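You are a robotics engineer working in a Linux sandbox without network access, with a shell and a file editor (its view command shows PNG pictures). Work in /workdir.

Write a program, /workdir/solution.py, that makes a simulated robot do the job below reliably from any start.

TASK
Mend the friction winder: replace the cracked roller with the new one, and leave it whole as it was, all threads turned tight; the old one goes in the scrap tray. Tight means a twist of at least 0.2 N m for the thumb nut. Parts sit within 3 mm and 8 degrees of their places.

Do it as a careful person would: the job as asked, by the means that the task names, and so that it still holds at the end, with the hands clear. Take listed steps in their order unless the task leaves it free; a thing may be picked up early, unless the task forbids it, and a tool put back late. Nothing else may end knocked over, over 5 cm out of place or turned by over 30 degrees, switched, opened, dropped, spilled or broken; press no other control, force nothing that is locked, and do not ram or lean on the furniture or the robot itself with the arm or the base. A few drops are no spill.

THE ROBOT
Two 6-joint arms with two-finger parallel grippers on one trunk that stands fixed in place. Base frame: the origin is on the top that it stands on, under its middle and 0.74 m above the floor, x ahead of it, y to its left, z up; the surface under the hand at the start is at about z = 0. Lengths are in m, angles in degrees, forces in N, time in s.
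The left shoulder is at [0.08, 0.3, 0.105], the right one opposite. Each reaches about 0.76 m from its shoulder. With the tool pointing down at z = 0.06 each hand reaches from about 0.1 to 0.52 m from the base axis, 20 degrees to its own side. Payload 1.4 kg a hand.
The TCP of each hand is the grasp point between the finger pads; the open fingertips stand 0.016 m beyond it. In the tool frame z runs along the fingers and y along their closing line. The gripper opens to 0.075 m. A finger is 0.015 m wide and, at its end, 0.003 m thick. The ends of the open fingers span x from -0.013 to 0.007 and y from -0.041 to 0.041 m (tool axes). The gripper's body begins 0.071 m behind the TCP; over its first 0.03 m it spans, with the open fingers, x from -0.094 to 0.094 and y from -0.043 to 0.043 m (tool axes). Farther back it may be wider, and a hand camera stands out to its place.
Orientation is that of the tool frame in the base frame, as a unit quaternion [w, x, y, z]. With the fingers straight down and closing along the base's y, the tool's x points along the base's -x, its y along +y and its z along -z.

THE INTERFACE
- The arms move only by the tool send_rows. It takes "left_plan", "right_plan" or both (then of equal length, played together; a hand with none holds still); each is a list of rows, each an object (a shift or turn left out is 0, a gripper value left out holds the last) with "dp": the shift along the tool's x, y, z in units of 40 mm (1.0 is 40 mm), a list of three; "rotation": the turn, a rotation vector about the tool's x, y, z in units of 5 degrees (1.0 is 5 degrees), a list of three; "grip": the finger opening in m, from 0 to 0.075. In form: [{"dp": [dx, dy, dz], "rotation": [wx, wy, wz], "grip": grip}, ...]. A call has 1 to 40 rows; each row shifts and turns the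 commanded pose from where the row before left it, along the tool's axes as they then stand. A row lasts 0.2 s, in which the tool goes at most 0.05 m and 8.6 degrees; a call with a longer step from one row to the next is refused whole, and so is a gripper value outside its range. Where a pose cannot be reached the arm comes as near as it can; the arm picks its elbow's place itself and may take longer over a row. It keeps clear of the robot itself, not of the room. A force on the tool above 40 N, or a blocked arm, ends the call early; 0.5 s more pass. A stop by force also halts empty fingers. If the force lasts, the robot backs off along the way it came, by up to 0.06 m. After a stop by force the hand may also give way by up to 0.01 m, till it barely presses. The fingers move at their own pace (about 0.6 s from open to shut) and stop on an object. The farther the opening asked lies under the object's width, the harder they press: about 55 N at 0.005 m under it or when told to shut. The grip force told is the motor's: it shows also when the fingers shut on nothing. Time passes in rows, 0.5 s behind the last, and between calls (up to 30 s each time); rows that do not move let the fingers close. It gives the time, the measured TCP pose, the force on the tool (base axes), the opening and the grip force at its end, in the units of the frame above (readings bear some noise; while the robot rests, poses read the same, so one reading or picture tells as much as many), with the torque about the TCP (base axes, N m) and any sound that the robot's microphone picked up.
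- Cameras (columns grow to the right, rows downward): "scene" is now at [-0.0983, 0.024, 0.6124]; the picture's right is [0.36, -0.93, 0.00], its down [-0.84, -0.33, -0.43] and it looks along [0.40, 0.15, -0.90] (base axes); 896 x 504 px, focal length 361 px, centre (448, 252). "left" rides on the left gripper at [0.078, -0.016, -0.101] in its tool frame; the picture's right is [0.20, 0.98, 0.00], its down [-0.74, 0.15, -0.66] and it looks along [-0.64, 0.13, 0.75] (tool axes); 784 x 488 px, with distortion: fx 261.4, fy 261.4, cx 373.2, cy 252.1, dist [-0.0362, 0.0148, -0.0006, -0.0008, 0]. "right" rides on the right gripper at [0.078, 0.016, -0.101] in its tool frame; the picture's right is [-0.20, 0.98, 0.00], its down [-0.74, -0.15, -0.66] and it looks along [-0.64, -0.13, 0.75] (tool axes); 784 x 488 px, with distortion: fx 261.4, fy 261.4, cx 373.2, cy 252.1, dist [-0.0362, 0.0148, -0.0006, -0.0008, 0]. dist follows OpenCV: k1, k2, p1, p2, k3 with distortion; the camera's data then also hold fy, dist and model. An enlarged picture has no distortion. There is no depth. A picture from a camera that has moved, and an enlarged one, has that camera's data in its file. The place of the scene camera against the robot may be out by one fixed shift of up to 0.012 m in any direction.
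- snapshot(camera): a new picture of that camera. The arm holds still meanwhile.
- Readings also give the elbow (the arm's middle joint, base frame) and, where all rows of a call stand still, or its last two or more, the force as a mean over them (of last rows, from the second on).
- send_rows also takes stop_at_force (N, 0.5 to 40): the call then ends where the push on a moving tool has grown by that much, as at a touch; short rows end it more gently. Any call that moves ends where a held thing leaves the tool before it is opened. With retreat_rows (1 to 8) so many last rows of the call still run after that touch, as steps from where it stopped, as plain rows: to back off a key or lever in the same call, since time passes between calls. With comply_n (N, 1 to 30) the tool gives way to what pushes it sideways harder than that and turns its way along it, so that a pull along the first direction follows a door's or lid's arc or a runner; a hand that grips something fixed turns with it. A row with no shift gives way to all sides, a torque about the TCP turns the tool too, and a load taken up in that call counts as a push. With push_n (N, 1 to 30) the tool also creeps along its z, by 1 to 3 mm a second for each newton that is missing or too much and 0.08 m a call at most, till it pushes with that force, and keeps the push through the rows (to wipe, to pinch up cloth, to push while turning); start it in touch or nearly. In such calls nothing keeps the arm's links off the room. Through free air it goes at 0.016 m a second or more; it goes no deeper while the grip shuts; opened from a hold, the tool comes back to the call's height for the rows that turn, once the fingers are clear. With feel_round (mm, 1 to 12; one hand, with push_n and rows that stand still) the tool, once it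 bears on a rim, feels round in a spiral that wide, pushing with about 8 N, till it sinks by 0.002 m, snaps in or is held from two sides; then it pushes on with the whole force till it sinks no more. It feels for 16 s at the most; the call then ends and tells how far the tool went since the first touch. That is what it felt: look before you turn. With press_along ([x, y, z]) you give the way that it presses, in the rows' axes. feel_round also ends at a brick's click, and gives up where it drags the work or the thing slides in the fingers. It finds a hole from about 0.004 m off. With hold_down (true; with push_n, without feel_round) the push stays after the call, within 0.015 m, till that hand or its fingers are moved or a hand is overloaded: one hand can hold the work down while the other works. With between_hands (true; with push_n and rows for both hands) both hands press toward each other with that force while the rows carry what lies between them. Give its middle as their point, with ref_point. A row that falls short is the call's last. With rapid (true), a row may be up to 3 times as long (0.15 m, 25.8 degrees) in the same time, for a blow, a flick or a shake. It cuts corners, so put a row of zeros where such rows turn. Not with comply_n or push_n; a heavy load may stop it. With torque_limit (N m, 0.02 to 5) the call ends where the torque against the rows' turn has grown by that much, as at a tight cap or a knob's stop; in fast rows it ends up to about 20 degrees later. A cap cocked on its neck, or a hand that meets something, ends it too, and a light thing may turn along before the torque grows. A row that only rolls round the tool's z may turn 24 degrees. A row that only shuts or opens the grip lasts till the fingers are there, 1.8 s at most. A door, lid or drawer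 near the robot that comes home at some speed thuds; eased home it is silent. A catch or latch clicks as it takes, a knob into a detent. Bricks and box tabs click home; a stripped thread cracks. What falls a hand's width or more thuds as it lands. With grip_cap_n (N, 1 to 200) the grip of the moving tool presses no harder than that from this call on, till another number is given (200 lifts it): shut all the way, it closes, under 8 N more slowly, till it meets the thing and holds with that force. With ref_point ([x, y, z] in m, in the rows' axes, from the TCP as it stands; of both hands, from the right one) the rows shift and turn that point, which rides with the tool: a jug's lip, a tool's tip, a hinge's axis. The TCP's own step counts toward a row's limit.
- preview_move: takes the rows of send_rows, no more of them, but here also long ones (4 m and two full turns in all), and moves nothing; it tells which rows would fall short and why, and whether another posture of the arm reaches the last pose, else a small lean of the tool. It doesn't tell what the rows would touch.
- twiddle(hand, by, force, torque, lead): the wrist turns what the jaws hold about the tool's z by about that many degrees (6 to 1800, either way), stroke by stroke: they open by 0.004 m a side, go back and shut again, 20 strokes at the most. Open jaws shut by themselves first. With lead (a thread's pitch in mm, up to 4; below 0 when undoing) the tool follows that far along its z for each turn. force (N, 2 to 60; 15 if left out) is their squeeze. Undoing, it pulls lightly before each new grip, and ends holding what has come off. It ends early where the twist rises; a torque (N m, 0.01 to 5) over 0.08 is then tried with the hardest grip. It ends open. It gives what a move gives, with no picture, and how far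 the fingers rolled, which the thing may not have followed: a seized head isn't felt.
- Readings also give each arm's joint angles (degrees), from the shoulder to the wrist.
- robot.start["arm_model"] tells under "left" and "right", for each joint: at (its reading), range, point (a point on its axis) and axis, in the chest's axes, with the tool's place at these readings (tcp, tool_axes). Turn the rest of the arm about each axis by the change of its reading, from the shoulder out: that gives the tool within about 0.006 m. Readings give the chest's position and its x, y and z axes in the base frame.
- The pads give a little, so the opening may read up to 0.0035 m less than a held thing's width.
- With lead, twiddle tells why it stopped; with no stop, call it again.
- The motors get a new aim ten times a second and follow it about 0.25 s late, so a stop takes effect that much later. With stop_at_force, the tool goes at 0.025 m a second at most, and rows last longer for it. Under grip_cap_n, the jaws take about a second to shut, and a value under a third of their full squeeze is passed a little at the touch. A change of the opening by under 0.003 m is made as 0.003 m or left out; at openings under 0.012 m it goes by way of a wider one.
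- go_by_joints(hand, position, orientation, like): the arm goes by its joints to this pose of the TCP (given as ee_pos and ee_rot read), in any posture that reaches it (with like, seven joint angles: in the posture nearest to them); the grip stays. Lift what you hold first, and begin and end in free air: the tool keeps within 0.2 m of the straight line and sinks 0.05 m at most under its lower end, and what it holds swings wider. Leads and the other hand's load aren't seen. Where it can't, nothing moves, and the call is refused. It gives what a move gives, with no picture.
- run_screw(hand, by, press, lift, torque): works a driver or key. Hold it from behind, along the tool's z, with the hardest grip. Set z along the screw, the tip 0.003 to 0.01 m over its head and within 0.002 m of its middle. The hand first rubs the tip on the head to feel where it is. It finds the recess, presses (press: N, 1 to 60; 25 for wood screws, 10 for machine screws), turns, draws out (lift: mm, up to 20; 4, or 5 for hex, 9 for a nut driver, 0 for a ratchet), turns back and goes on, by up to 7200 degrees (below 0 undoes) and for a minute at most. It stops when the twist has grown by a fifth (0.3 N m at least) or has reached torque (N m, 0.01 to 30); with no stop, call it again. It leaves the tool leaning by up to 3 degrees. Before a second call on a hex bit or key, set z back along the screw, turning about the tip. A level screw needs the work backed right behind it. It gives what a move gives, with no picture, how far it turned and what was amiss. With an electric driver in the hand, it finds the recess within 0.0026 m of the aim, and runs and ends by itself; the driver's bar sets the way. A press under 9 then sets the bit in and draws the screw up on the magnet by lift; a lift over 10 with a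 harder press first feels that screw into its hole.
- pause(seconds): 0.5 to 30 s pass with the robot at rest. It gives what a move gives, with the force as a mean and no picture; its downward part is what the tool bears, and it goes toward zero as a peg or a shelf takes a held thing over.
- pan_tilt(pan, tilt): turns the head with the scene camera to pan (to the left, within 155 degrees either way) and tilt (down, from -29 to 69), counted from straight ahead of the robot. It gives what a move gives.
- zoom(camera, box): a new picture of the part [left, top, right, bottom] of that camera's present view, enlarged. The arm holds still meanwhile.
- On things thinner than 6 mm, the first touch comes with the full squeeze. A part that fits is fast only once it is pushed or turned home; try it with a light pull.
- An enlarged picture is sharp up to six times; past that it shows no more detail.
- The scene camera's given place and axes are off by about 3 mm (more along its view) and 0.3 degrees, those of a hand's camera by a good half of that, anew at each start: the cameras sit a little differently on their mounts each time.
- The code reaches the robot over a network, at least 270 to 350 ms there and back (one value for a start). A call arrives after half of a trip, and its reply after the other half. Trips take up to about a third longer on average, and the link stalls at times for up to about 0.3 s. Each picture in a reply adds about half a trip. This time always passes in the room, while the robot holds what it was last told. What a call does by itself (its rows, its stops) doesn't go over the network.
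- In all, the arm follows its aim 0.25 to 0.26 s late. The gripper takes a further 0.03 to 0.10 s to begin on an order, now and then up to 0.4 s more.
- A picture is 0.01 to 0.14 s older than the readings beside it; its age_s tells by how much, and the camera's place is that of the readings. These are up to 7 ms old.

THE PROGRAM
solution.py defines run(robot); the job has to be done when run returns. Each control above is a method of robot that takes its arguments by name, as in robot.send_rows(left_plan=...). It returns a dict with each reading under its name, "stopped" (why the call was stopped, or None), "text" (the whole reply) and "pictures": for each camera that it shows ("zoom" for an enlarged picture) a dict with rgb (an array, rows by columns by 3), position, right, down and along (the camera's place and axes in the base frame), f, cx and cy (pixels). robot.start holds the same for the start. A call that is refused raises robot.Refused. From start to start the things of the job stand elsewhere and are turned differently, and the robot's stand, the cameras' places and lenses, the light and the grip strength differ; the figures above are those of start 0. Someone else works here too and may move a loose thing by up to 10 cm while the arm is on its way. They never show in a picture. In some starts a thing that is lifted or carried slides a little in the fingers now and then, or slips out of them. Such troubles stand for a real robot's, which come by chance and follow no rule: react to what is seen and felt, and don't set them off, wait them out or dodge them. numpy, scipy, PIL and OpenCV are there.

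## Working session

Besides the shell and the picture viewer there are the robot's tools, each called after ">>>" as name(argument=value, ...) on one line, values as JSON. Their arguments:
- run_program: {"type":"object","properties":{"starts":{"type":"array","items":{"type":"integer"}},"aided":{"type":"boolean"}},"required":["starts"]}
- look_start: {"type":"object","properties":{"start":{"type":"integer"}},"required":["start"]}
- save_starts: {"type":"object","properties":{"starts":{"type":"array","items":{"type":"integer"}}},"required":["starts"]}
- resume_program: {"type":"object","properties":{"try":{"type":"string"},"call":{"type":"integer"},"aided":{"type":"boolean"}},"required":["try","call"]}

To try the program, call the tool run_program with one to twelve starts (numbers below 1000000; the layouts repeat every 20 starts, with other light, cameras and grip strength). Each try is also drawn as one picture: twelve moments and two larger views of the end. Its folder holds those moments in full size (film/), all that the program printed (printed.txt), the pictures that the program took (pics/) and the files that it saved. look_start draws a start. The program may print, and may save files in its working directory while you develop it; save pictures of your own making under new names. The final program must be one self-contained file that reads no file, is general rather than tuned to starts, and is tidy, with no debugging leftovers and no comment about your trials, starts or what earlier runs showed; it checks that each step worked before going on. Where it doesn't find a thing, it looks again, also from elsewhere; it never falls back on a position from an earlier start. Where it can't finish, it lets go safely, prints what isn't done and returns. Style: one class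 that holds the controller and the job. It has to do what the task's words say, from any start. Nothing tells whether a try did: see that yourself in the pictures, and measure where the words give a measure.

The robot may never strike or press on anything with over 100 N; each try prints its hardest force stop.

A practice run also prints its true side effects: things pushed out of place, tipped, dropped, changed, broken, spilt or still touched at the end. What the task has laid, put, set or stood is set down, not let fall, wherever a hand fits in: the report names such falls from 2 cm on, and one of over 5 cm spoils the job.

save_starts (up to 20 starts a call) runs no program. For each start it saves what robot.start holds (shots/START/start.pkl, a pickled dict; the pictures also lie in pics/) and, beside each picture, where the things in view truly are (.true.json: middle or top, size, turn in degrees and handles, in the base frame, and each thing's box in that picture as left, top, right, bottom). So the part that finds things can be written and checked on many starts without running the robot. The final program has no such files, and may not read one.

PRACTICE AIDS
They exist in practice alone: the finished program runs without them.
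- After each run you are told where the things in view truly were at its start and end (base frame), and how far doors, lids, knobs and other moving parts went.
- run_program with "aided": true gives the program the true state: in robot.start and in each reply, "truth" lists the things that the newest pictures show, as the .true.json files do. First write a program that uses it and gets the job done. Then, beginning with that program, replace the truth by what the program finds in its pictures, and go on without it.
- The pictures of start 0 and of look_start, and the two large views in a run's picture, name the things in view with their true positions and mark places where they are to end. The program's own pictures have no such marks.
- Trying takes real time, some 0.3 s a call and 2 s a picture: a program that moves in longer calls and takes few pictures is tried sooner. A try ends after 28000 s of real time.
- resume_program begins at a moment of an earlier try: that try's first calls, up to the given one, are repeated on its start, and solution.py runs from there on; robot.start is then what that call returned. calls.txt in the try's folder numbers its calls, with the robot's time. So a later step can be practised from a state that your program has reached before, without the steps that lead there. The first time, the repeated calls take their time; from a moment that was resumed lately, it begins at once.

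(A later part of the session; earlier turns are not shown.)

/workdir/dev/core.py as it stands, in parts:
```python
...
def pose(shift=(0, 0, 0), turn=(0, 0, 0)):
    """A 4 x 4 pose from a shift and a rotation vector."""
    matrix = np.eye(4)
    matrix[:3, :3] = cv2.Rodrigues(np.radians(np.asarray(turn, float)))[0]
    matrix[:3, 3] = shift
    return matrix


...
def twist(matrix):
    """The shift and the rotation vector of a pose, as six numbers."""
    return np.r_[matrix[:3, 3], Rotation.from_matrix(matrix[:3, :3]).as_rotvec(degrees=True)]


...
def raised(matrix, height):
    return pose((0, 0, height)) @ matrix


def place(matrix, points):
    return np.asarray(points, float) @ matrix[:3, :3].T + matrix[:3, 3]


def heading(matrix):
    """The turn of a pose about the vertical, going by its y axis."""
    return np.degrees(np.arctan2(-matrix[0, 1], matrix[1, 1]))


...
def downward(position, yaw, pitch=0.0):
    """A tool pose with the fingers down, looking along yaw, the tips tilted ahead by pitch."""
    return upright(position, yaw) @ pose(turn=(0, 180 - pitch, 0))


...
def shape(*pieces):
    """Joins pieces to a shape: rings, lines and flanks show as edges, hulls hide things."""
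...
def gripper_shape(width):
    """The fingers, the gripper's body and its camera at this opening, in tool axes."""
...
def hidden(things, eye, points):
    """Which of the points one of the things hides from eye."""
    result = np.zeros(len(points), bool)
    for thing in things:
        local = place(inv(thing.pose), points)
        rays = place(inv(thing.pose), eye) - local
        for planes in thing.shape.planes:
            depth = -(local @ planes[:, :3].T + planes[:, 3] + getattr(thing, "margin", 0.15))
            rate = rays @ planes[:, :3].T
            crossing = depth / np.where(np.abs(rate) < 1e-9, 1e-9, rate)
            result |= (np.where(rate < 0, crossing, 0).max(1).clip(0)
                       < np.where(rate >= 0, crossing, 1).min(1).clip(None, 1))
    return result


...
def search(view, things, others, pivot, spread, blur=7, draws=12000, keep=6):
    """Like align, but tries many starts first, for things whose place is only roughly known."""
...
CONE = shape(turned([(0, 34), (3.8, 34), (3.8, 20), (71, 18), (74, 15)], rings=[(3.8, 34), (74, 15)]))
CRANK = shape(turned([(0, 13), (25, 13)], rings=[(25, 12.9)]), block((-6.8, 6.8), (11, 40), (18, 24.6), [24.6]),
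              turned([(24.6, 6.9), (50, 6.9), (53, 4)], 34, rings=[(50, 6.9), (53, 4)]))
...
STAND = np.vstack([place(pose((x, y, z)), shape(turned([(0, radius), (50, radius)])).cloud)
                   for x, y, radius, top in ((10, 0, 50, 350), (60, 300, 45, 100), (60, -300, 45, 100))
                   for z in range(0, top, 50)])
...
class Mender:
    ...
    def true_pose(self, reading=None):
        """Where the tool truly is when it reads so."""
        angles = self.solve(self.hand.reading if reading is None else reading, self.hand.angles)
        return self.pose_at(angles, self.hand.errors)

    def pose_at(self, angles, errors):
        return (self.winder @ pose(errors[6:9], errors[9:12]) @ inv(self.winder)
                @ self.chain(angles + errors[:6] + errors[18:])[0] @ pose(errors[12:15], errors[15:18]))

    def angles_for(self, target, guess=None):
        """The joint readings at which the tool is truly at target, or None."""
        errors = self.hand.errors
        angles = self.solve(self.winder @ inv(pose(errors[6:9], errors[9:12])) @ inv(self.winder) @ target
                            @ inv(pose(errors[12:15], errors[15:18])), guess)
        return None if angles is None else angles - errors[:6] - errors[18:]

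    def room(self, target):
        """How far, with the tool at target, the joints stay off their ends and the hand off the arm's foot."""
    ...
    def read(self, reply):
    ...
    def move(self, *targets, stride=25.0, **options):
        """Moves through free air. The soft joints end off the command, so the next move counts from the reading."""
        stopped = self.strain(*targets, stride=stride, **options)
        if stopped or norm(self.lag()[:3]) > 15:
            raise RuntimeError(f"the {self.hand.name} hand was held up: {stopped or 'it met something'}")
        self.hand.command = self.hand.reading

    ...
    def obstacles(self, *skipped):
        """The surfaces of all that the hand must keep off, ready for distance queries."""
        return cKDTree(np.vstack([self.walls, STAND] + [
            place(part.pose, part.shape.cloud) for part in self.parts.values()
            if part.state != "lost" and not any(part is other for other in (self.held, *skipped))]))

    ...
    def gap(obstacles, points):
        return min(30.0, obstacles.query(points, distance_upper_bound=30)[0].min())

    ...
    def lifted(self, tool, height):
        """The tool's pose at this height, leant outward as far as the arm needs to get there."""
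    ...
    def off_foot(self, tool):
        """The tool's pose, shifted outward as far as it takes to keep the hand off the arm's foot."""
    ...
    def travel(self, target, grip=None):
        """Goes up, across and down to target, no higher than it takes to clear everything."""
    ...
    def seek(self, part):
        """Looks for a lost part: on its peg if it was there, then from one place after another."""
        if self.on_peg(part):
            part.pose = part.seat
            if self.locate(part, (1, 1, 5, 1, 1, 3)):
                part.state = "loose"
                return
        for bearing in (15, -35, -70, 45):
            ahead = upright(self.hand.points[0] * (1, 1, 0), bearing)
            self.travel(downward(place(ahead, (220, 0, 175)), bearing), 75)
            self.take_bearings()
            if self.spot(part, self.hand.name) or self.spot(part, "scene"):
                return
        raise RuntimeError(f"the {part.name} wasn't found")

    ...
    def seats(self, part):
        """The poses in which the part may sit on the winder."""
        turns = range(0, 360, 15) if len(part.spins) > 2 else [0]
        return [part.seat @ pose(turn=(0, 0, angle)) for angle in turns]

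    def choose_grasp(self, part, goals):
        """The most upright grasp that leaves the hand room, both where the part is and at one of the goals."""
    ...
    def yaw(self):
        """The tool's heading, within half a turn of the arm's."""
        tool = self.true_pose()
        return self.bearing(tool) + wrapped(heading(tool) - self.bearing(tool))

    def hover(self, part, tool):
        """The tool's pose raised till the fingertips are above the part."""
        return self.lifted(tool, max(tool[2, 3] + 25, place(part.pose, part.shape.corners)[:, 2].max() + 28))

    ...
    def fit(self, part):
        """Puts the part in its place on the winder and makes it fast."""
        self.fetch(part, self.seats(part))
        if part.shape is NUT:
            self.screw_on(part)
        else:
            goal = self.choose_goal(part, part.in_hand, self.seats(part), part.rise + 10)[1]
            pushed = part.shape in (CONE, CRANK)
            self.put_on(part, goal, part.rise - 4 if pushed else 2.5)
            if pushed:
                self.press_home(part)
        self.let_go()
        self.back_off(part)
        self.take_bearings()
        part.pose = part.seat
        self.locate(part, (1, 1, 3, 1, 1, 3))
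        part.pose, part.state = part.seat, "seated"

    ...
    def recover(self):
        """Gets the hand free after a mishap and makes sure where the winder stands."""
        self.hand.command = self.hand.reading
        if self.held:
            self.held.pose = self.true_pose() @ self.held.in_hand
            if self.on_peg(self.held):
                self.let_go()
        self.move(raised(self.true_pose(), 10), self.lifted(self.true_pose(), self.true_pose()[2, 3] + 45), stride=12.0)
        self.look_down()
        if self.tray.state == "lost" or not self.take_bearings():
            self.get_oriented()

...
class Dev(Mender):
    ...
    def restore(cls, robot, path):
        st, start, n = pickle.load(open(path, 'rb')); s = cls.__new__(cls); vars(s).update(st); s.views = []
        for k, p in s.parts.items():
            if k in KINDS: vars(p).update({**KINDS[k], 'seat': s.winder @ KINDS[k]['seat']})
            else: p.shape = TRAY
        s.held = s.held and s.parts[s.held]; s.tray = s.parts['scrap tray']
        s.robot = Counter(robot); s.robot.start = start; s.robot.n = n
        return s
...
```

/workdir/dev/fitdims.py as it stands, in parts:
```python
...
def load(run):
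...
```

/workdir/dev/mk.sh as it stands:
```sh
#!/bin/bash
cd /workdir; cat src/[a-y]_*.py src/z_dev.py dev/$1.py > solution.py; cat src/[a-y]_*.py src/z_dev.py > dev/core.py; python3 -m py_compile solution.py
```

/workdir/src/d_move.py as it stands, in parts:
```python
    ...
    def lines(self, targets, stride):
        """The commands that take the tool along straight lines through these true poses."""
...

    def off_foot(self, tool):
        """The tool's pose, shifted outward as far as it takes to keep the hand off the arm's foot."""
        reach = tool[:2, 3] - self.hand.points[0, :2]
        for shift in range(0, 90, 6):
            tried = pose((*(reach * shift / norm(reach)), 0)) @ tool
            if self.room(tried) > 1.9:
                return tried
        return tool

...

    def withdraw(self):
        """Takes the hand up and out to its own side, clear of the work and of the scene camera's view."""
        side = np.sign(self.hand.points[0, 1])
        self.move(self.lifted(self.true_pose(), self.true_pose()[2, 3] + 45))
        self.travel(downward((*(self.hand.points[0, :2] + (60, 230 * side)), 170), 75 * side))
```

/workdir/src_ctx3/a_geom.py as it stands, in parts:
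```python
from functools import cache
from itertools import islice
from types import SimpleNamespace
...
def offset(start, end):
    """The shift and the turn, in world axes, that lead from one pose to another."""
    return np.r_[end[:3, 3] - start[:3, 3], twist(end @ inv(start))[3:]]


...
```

View /workdir/runs/023_start24/v004.png

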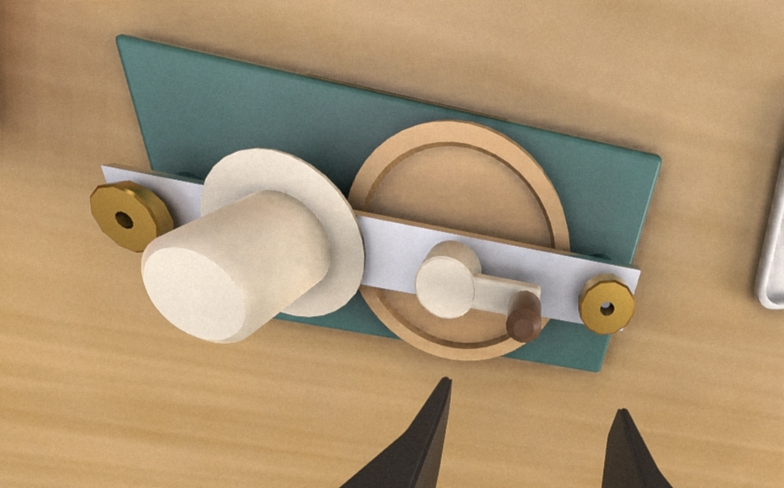

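View /workdir/runs/023_start21/v055.png

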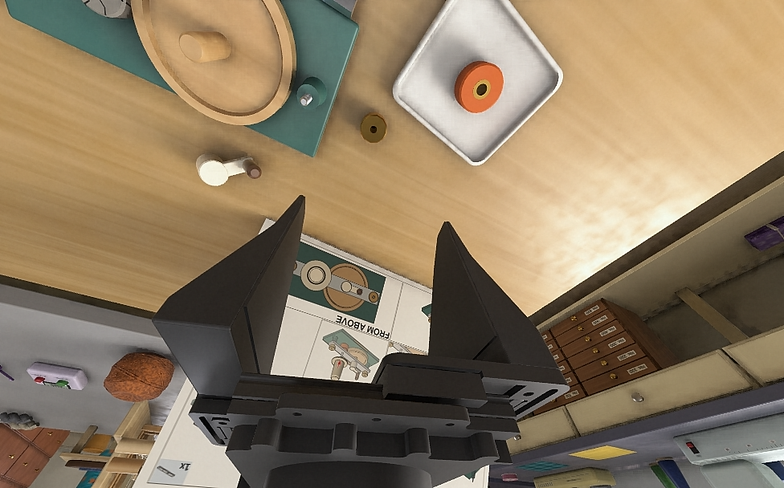

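```bash
cd /workdir && grep -h "find_fingers" runs/023*/log.txt runs/017*/log.txt runs/020*/log.txt; cd dev; python3 - <<'EOF'
from core import *
for r in ('023_start24','023_start20'):
    V=pickle.load(open(f'../runs/{r}/views.pkl','rb'))
    v=V[4]; print(twist(v['mount']), v['width'])
    eye=v['mount'][:3,3]
    g=gripper_shape(50)
    for pl in g.planes: print((pl[:,:3]@eye+pl[:,3]).max().round(1),end=' ')
    print()
EOF
```

```text
 find_fingers True s v2 0.85 n135 [-0.3 -3.  -2.1  0.  -0.  -0. ] 
 find_fingers True s v2 0.89 n136 [ 0.1 -2.1  0.3  0.   0.1 -0. ] 
 find_fingers True s v2 0.88 n138 [-4.7 -1.   1.4  0.   0.  -0.1] 
 find_fingers True s v2 0.86 n138 [-4.1 -2.1  2.9  0.1  0.1 -0. ] 
 find_fingers True s v2 0.86 n138 [-0.6 -1.1  2.   0.  -0.1 -0.1] 
 find_fingers True s v2 0.88 n135 [-0.2 -2.5 -3.5  0.1  0.1 -0. ] 
 find_fingers True s v2 0.87 n138 [-3.7  0.   2.3 -0.  -0.  -0. ] 
 find_fingers True s v2 0.89 n138 [-2.9 -0.   2.1  0.   0.  -0. ] 
 find_fingers True s v2 0.87 n136 [-0.6 -1.4 -2.7 -0.1  0.  -0. ] 
 find_fingers True s v2 0.88 n137 [ 0.4  0.1 -2.8 -0.   0.  -0. ] 
 find_fingers True s v2 0.88 n135 [-0.1 -2.7 -3.6  0.  -0.  -0. ] 
 find_fingers True s v2 0.86 n137 [-0.5 -1.1 -0.9  0.1  0.  -0.1] 
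find_fingers True s v2 0.87 n137 [-0.5 -0.6 -1.7 -0.   0.  -0. ] 
find_fingers True s v2 0.87 n136 [-0.8 -3.4 -0.   0.1  0.1 -0. ] 
find_fingers True s v2 0.85 n137 [-1.9 -1.9  0.5  0.1  0.  -0. ] 
find_fingers True s v2 0.89 n138 [-0.3 -1.3  1.7 -0.1  0.  -0. ] 
find_fingers True s v2 0.87 n137 [-1.4 -1.7  0.7 -0.   0.   0. ] 
find_fingers True s v2 0.90 n136 [-1.9 -2.3 -0.1  0.1  0.  -0.1] 
find_fingers True s v2 0.87 n138 [-1.7 -1.   0.3 -0.1 -0.   0. ] 
find_fingers True s v2 0.87 n138 [-0.3 -1.3  1.7 -0.1  0.1 -0. ] 
[  81.87  -15.23 -103.72  -34.45  -28.06   74.78] 50.0
76.9 0.3 92.8 74.9 92.8 74.9 
[ 78.13 -14.57 -99.1  -34.33 -28.    74.76] 50.0
73.1 4.9 88.2 71.1 88.2 71.1 
```

```bash
cd /workdir && ls runs/023_start21/film; sed -n 325,342p runs/023_start21/log.txt | cut -c1-200; cd dev; python3 - <<'EOF'
from core import *
V=pickle.load(open('../runs/023_start21/views.pkl','rb'))
for i in (54,55,56,57,58):
    if i<len(V):
        t=V[i]['truth']; t=t['things'] if isinstance(t,dict) else t
        print(i,V[i]['camera'],[ {k:o[k] for k in o if k in('centre','yaw','tilt','size')} for o in t if 'bar' in o['name']])
EOF
```

```text
00_0s.png
01_27s.png
02_50s.png
03_79s.png
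04_105s.png
05_139s.png
06_179s.png
07_233s.png
08_301s.png
09_398s.png
10_494s.png
11_600s.png
      . 288 t558 n3 [ 0.7 -4.  68.2] y-90.3 l0.1 lag [-0.7 -0.  -2.7  0.   0.1  0.3] Fz 1 Tz 0.02 w44.4 
      . 289 t560 n3 [-0.5 -3.7 56.6] y-90.2 l0.4 lag [ 0.5 -0.2  0.9  0.1  0.4  0.2] Fz -0 Tz -0.03 w44.4 
      . 290 t561 n2 [-0.1 -3.4 56.3] y-90.2 l0.5 lag [-0.4 -0.3  0.3  0.2 -0.1  0. ] Fz 1 Tz -0.01 w29.2 
 draw_off bar
      . 291 t562 n2 [ 0.  -3.3 57.6] y-89.8 l0.4 lag [ 0.  -0.2  3.8  0.  -0.5 -0.3] Fz -2 Tz 0.04 w29.2 
      . 292 t564 n2 [-0.4 -2.8 60.5] y-89.8 l0.5 lag [ 0.4 -0.6  5.9 -0.2 -0.7 -0.3] Fz -3 Tz -0.04 w29.2 
      . 293 t565 n2 [-0.  -2.5 65.9] y-89.8 l0.5 lag [ 0.1 -0.9  5.5 -0.2 -0.7 -0.3] Fz -0 Tz 0.02 w29.2 
      . 294 t566 n2 [-0.3 -2.8 70.2] y-89.8 l0.5 lag [ 0.3 -0.6  6.2 -0.3 -0.8 -0.3] Fz -3 Tz 0.03 w29.2 
      . 295 t567 n2 [-0.3 -2.7 75.4] y-89.8 l0.5 lag [ 0.4 -0.8  6.  -0.2 -0.7 -0.3] Fz -2 Tz 0.03 w29.2 
      . 296 t568 n2 [-0.9 -2.4 80.2] y-89.8 l0.5 lag [ 0.9 -1.   6.2 -0.2 -0.7 -0.3] Fz -3 Tz 0.02 w29.2 
      . 297 t570 n2 [-1.1 -2.5 85.3] y-89.8 l0.6 lag [ 1.2 -0.9  6.1 -0.4 -0.9 -0.3] Fz -3 Tz -0.05 w29.2 
      . 298 t571 n3 [-0.5 -2.  90.2] y-89.8 l0.6 lag [ 0.5 -1.5  6.2 -0.4 -0.9 -0.4] Fz -2 Tz -0.03 w29.2 
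      . 299 t572 n1 [-0.6 -1.6 88.1] y-89.5 l1.1 lag [ 0.2 -0.4  2.1  0.2 -0.5 -0.2] Fz -2 Tz 0.01 w29.2 
  take_bearings True a v51 0.96 n490 [ 0.2  0.5 -0.3  0.5  0.1 -0.1] 
 check_grasp  a v52 0.95 n306 [-0.3 -0.2  0.  -0.2 -0.1  0.1] est [-0.9  1.3 75.3] lean 0.8 err [-1.  -0.7  0.3] true tilt 1
      . 302 t579 n27 [ 5.5 -9.7 99.9] y-66.7 l0.5 lag [ 0.  0.  0. -0.  0.  0.] Fz 0 Tz 0.00 w0.0 ['stopped in row 5 (left hand): the held thing left the tool; the commanded pose is now the measured o
MISHAP the bar has left the fingers
recover
54 left [{'centre': [0.195, 0.185, 0.011], 'size': [0.232, 0.03, 0.008], 'yaw': -89.0, 'tilt': 152}]
55 left [{'centre': [0.195, 0.185, 0.011], 'size': [0.232, 0.03, 0.008], 'yaw': -89.0, 'tilt': 152}]
56 left [{'centre': [0.195, 0.185, 0.011], 'size': [0.232, 0.03, 0.008], 'yaw': -89.0, 'tilt': 152}]
57 left [{'centre': [0.195, 0.185, 0.011], 'size': [0.232, 0.03, 0.008], 'yaw': -89.0, 'tilt': 152}]
```

View /workdir/runs/023_start21/v056.png

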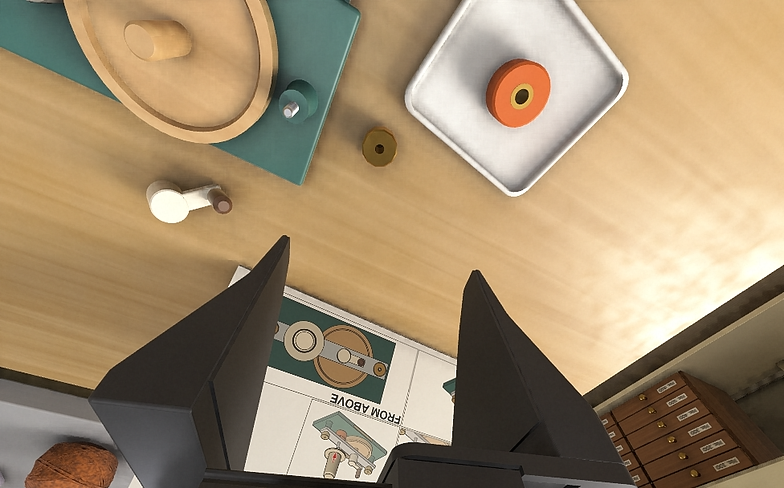

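View /workdir/runs/023_start21/film/11_600s.png

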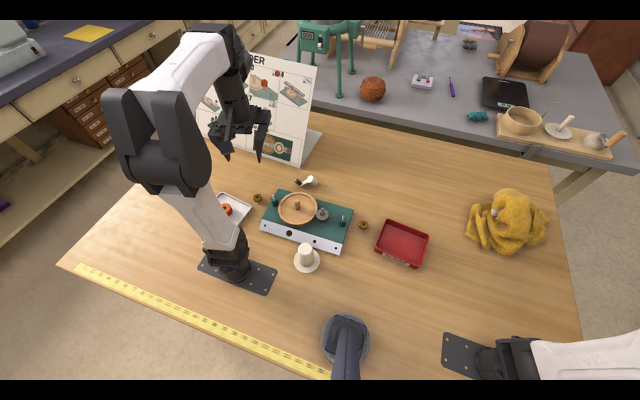

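```bash
cd /workdir && cat > dev/sum.py <<'EOF'
import sys,re,glob,numpy as np
for d in sorted(glob.glob('runs/%s_*'%sys.argv[1])):
    L=open(d+'/log.txt').read().split('\n'); out=[]; cur=''; pull=None
    for i,l in enumerate(L):
        s=l.strip()
        if re.match(r'(park|fit|scrap) ',s): cur=s
        m=re.match(r'draw_off (cone$|crank$)',s)
        if m:
            F=[]
            for x in L[i+1:]:
                if not x.startswith('      .'): break
                F.append(float(re.search(r'Fz (\S+)',x).group(1)))
            out.append('%s pull %d'%(m.group(1),-min(F)))
        if s.startswith('check_grasp'):
            fits=re.findall(r'([as]) v(\d+) (\S+) n\d+ \[([^\]]*)\]',s); best=max(fits,key=lambda f:float(f[2])); c=np.array(best[3].split(),float)
            e=re.search(r'err \[([^\]]*)\]',s); e=np.array(e.group(1).split(),float) if e else np.zeros(3)
            if float(best[2])<0.55 or np.abs(c).max()>3 or (np.abs(e).max()>3 and 'crank' != cur.split(' ',1)[1]): out.append('[%s] grasp v%s %s %s err %s'%(cur,best[1],best[2],c,e))
        if s.startswith('locate') and ('False' in s or np.abs(np.array(re.search(r'\[([^\]]*)\]',s).group(1).split(),float)).max()>4): out.append(s[:110])
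        if s.startswith('take_bearings False') and len(sys.argv)>2: out.append('[%s] %s'%(cur,s[:60]))
        if s.startswith('MISHAP'): out.append('[%s] %s'%(cur,s))
        if s.startswith('feel'): out.append('[%s] feel'%cur)
        m=re.search(r"\['(.*)'\]",s)
        if m and not re.search('torque grew|out of reach',s): out.append('[%s] %s'%(cur,m.group(1)[:80]))
    o=[]
    for x in out:
        if not o or o[-1]!=x: o.append(x)
    print(d[5:],'; '.join(o))
EOF
python3 dev/sum.py 023
```

```text
023_start20 cone pull 14; [park cone] heard: pop; crank pull 7; [park crank] heard: pop; locate cracked roller True s v61 0.82 n181 [ 0.2 -1.2 -0.9  4.6  1.9 -0.1] est [ -31.5 -270.    15.3] lean 0.6
023_start21 cone pull 12; [park cone] heard: pop; crank pull 12; [park crank] heard: pop; [park bar] stopped in row 5 (left hand): the held thing left the tool; the commanded pose i; [park bar] MISHAP the bar has left the fingers; [park bar] MISHAP the hand can't get at the bar; [park bar] MISHAP the left hand was held up: out of reach
023_start23 cone pull 16; [park cone] heard: pop; crank pull 12; [park crank] heard: pop; [park bar] MISHAP there is no clear way for the hand; locate cracked roller True s v62 0.87 n181 [ 0.7 -2.3 -0.4  4.1  1.8 -0.1] est [  -1.1 -262.1   16. ] lean 0.7; [fit new roller] MISHAP the left hand was held up: out of reach
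023_start24 [park cone] MISHAP the winder isn't where it was
023_start26 cone pull 13; [park cone] heard: pop; crank pull 14; [park crank] heard: pop; locate cracked roller True s v61 0.88 n181 [ 0.  -0.2 -0.7  4.3  2.2  0.1] est [ -14.3 -248.6   15.6] lean 0.5
023_start28 cone pull 12; [park cone] heard: pop; crank pull 12; [park crank] heard: pop
023_start30 [park cone] MISHAP the winder isn't where it was
023_start33 cone pull 13; [park cone] heard: pop; crank pull 9; [park crank] heard: pop
023_start34 cone pull 8; [park cone] heard: pop; crank pull 15; [park crank] heard: pop; locate cracked roller False s v61 0.28 n181 [ 1.8 -2.8  0.1  0.5 -0.2  1.4] est [  26.3 -254.3   20.7] lean 25
023_start35 cone pull 10; [park cone] heard: pop; crank pull 11; [park crank] heard: pop; [park bar] grasp v53 0.97 [ 0.1 -0.1  3.8 -0.2  0.1 -0. ] err [1.4 1.3 1.4]
023_start36 cone pull 13; [park cone] heard: pop; crank pull 14; [park crank] heard: pop; [scrap cracked roller] grasp v60 0.88 [-0.   0.   0.1 -0.   0.2 -0. ] err [ 3.2 -0.8  0.1]; locate cracked roller True s v61 0.86 n181 [-0.2 -0.5 -1.2  4.1  0.9  0.1] est [ -59.6 -272.1   15.2] lean 0.5; [fit new roller] MISHAP the left hand was held up: out of reach
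023_start39 cone pull 13; [park cone] heard: pop; crank pull 10; [park crank] heard: pop; locate cracked roller True s v61 0.85 n181 [ 1.6  0.2 -0.4  4.3  2.2  0.2] est [   1.  -243.9   15.9] lean 0.7
```

```bash
cd /workdir && cat > dev/ed.py <<'EOF'
def sub(path, old, new):
    path='/workdir/src/'+path; s=open(path).read(); assert s.count(old)==1,(path,old,s.count(old)); open(path,'w').write(s.replace(old,new))
def between(path, a, b, new):
    path='/workdir/src/'+path; s=open(path).read(); i=s.index(a); j=s.index(b,i) if b else len(s); open(path,'w').write(s[:i]+new+s[j:])
EOF
cd dev; python3 - <<'EOF'
from ed import *
sub('a_geom.py','''        rays = place(inv(thing.pose), eye) - local
        for planes in thing.shape.planes:
''','''        local_eye = place(inv(thing.pose), eye)
        rays = local_eye - local
        for planes in [planes for planes in thing.shape.planes if (planes @ (*local_eye, 1)).max() > 2]:
''')
sub('f_job.py','part.shape in (CONE, CRANK)','part.name in ("cone", "crank")')
sub('e_see.py','self.travel(downward(place(ahead, (220, 0, 175)), bearing), 75)','self.travel(self.lifted(downward(place(ahead, (220, 0, 0)), bearing), 175), 75)')
sub('f_job.py','self.move(raised(self.true_pose(), 10), self.lifted(self.true_pose(), self.true_pose()[2, 3] + 45), stride=12.0)',
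 'tool = self.true_pose()\n        self.move(*[self.lifted(tool, tool[2, 3] + rise) for rise in (10, 45)], stride=12.0)')
EOF
./mk.sh y6; python3 - <<'EOF'
from core import *
class R: start=None; Refused=Exception
m=Dev.restore(R,'../runs/023_start23/cp_03.pkl')
bar=m.parts['bar']; g=m.choose_grasp(bar,()); target=m.hover(bar,bar.pose@g); start=m.true_pose(); print(start[:3,3],heading(start),target[:3,3],heading(target))
points=gripper_shape(44).cloud
for height in (95,130,200):
    ends=[m.angles_for(m.lifted(e,height)) for e in (start,target)]
    for a in np.linspace(*ends,9):
        t=m.pose_at(a,m.hand.errors); t2=m.off_foot(t); P=place(t2,points)
        print(height,t[:3,3].round(),round(heading(t)),'room %.0f'%m.room(t),'shift %.0f'%norm(t2-t),'stand %.0f walls %.0f all %.0f'%(m.gap(cKDTree(STAND),P),m.gap(cKDTree(m.walls),P),m.gap(m.obstacles(),P)))
EOF
```

```text
Traceback (most recent call last):
  File "<stdin>", line 3, in <module>
  File "/workdir/dev/core.py", line 1261, in restore
    s.robot = Counter(robot); s.robot.start = start; s.robot.n = n
              ~~~~~~~^^^^^^^
  File "/workdir/dev/core.py", line 1216, in __init__
    def __init__(s, robot): s._r = robot; s.n = 0; s.start = robot.start; s.Refused = robot.Refused; s.truth = robot.start.get('truth'); s.last = None
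                                                                                                               ^^^^^^^^^^^^^^^
AttributeError: 'NoneType' object has no attribute 'get'
```

```bash
cd /workdir/dev; cat > off.py <<'EOF'
from core import *
class R: start={}; Refused=Exception
def load(run,cp): return Dev.restore(R,f'/workdir/runs/{run}/cp_{cp}.pkl')
def views(run): return pickle.load(open(f'/workdir/runs/{run}/views.pkl','rb'))
def view_of(run,V,i):
    d=V[i]; rgb=cv2.imread(f'/workdir/runs/{run}/v{i:03d}.png')[:,:,::-1]
    v=SimpleNamespace(**d); v.rgb=rgb; v.smooth=cv2.GaussianBlur(rgb.astype(np.float32),(0,0),0.8)
    v.gripper=[] if d['camera']=='scene' else [SimpleNamespace(shape=gripper_shape(round(d['width'])),pose=d['tool'],margin=-0.8)]
    return v
EOF
python3 - <<'EOF'
from off import *
m=load('023_start23','03')
bar=m.parts['bar']; g=m.choose_grasp(bar,()); target=m.hover(bar,bar.pose@g); start=m.true_pose(); print(start[:3,3],heading(start),target[:3,3],heading(target))
points=gripper_shape(44).cloud
for height in (95,200):
    ends=[m.angles_for(m.lifted(e,height)) for e in (start,target)]
    for a in np.linspace(*ends,7):
        t=m.pose_at(a,m.hand.errors); t2=m.off_foot(t); P=place(t2,points)
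        print(height,t[:3,3].round(),round(heading(t)),'room %.0f'%m.room(t),'shift %.0f'%norm(t2-t),'stand %.0f walls %.0f all %.0f'%(m.gap(cKDTree(STAND),P),m.gap(cKDTree(m.walls),P),m.gap(m.obstacles(),P)))
EOF
```

```text
[140.65 -20.23  38.25] 45.78623216576253 [208.61 133.29  82.5 ] -90.41664284846192
95 [141. -20.  95.] 46 room 8 shift 0 stand 19 walls 30 all 19
95 [140.   7.  96.] 23 room 15 shift 0 stand 0 walls 30 all 0
95 [144.  36.  96.] 0 room 15 shift 0 stand 1 walls 30 all 1
95 [154.  66.  96.] -22 room 15 shift 0 stand 27 walls 30 all 27
95 [169.  94.  96.] -45 room 16 shift 0 stand 30 walls 30 all 24
95 [188. 116.  96.] -68 room 16 shift 0 stand 30 walls 30 all 27
95 [209. 133.  95.] -90 room 16 shift 0 stand 30 walls 30 all 30
200 [141. -20. 200.] 46 room 3 shift 0 stand 0 walls 30 all 0
200 [139.   7. 200.] 23 room 4 shift 0 stand 1 walls 30 all 1
200 [144.  36. 198.] 0 room 4 shift 0 stand 1 walls 30 all 1
200 [154.  66. 197.] -23 room 5 shift 0 stand 30 walls 30 all 30
200 [169.  93. 196.] -45 room 5 shift 0 stand 30 walls 30 all 30
200 [188. 116. 197.] -67 room 5 shift 0 stand 30 walls 30 all 30
200 [209. 133. 200.] -89 room 6 shift 0 stand 30 walls 30 all 30
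```

```bash
cd /workdir/dev; python3 - <<'EOF'
from ed import *
between('d_move.py','    def off_foot(self','    def withdraw(self','''    def route(self, start, target, height, bulge):
        """The tool's poses from over start to over target at this height, bulging ahead, away from the robot."""
        ends = [self.angles_for(self.lifted(end, height)) for end in (start, target)]
        count = 1 + int(max(np.abs(ends[1] - ends[0]).max() / 6, norm(offset(start, target)[:2]) / 12))
        return [pose((bulge * np.sin(np.pi * share), 0, 0))
                @ self.pose_at(ends[0] + share * (ends[1] - ends[0]), self.hand.errors)
                for share in np.linspace(0, 1, count + 1)]

    def travel(self, target, grip=None):
        """Goes up, across and down to target, by the shortest way that clears everything."""
        hand, start, obstacles = self.hand, self.true_pose(), self.obstacles()
        points = np.vstack([gripper_shape(round(width)).cloud[::2] for width in (hand.width, grip or hand.width)]
                           + ([place(self.held.in_hand, self.held.shape.cloud)] if self.held else []))
        best = 3.0, None
        for rise, bulge in sorted(product(range(0, 170, 8), (0, 30, 60)), key=sum):
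            path = self.route(start, target, max(start[2, 3], target[2, 3]) + rise, bulge)
            clear = min(min(self.gap(obstacles, place(tool, points)), place(tool, points)[:, 2].min()) for tool in path)
            if clear > best[0] + 1 and all(self.room(tool) > 0.5 for tool in path):
                best = clear, path
            if best[0] >= 11:
                break
        if best[1] is None:
            raise RuntimeError("there is no clear way for the hand")
        self.move(*best[1][:-1:2], best[1][-1], target, stride=30.0, grip=grip)

''')
sub('a_geom.py','from itertools import islice','from itertools import islice, product')
EOF
./mk.sh y6; python3 - <<'EOF'
from off import *
for run,cp,name in (('023_start23','03','bar'),('021_start0','on_crank-end_nut','crank')):
    m=load(run,cp); m.move=lambda *a,**k: print(len(a),[ (*t[:3,3].round().tolist(),round(heading(t)),round(m.room(t))) for t in a[::2]])
    p=m.parts[name]; t=time.time(); g=m.choose_grasp(p,m.seats(p) if name=='crank' else ()); m.travel(m.hover(p,p.pose@g),44); print(time.time()-t)
EOF
```

```text
Traceback (most recent call last):
  File "<stdin>", line 4, in <module>
  File "/workdir/dev/core.py", line 635, in travel
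    raise RuntimeError("there is no clear way for the hand")
RuntimeError: there is no clear way for the hand
```

```bash
cd /workdir/dev; python3 - <<'EOF'
from ed import *
sub('d_move.py','bulge * np.sin(np.pi * share)','bulge * min(6 * share, 1, 6 - 6 * share)')
sub('d_move.py','self.move(*best[1][:-1:2], best[1][-1], target','self.move(*best[1], target')
sub('d_move.py','max() / 6, norm(offset(start, target)[:2]) / 12))','max() / 7.5, norm(offset(start, target)[:2]) / 16))')
EOF
./mk.sh y6; python3 - <<'EOF'
from off import *
for run,cp,name in (('023_start23','03','bar'),('021_start0','on_crank-end_nut','crank')):
    m=load(run,cp); m.move=lambda *a,**k: print(len(a),len(m.lines(a,30)),[ (*t[:3,3].round().tolist(),round(heading(t)),round(m.room(t))) for t in a[::3]])
    p=m.parts[name]; t=time.time(); g=m.choose_grasp(p,m.seats(p) if name=='crank' else ()); m.travel(m.hover(p,p.pose@g),44); print(time.time()-t)
EOF
```

```text
23 24 [(141.0, -20.0, 90.0, 46, 8), (191.0, 3.0, 91.0, 26, 15), (202.0, 28.0, 91.0, 7, 15), (209.0, 53.0, 92.0, -13, 15), (220.0, 78.0, 92.0, -32, 15), (234.0, 101.0, 91.0, -52, 16), (242.0, 119.0, 91.0, -71, 16), (209.0, 133.0, 90.0, -90, 17)]
1.2477896213531494
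17 33 [(258.0, 243.0, 114.0, 52, 14), (225.0, 228.0, 120.0, 24, 15), (198.0, 221.0, 122.0, -4, 16), (178.0, 216.0, 121.0, -34, 17), (164.0, 210.0, 117.0, -62, 3), (154.0, 198.0, 114.0, -90, 17)]
0.25020503997802734
```

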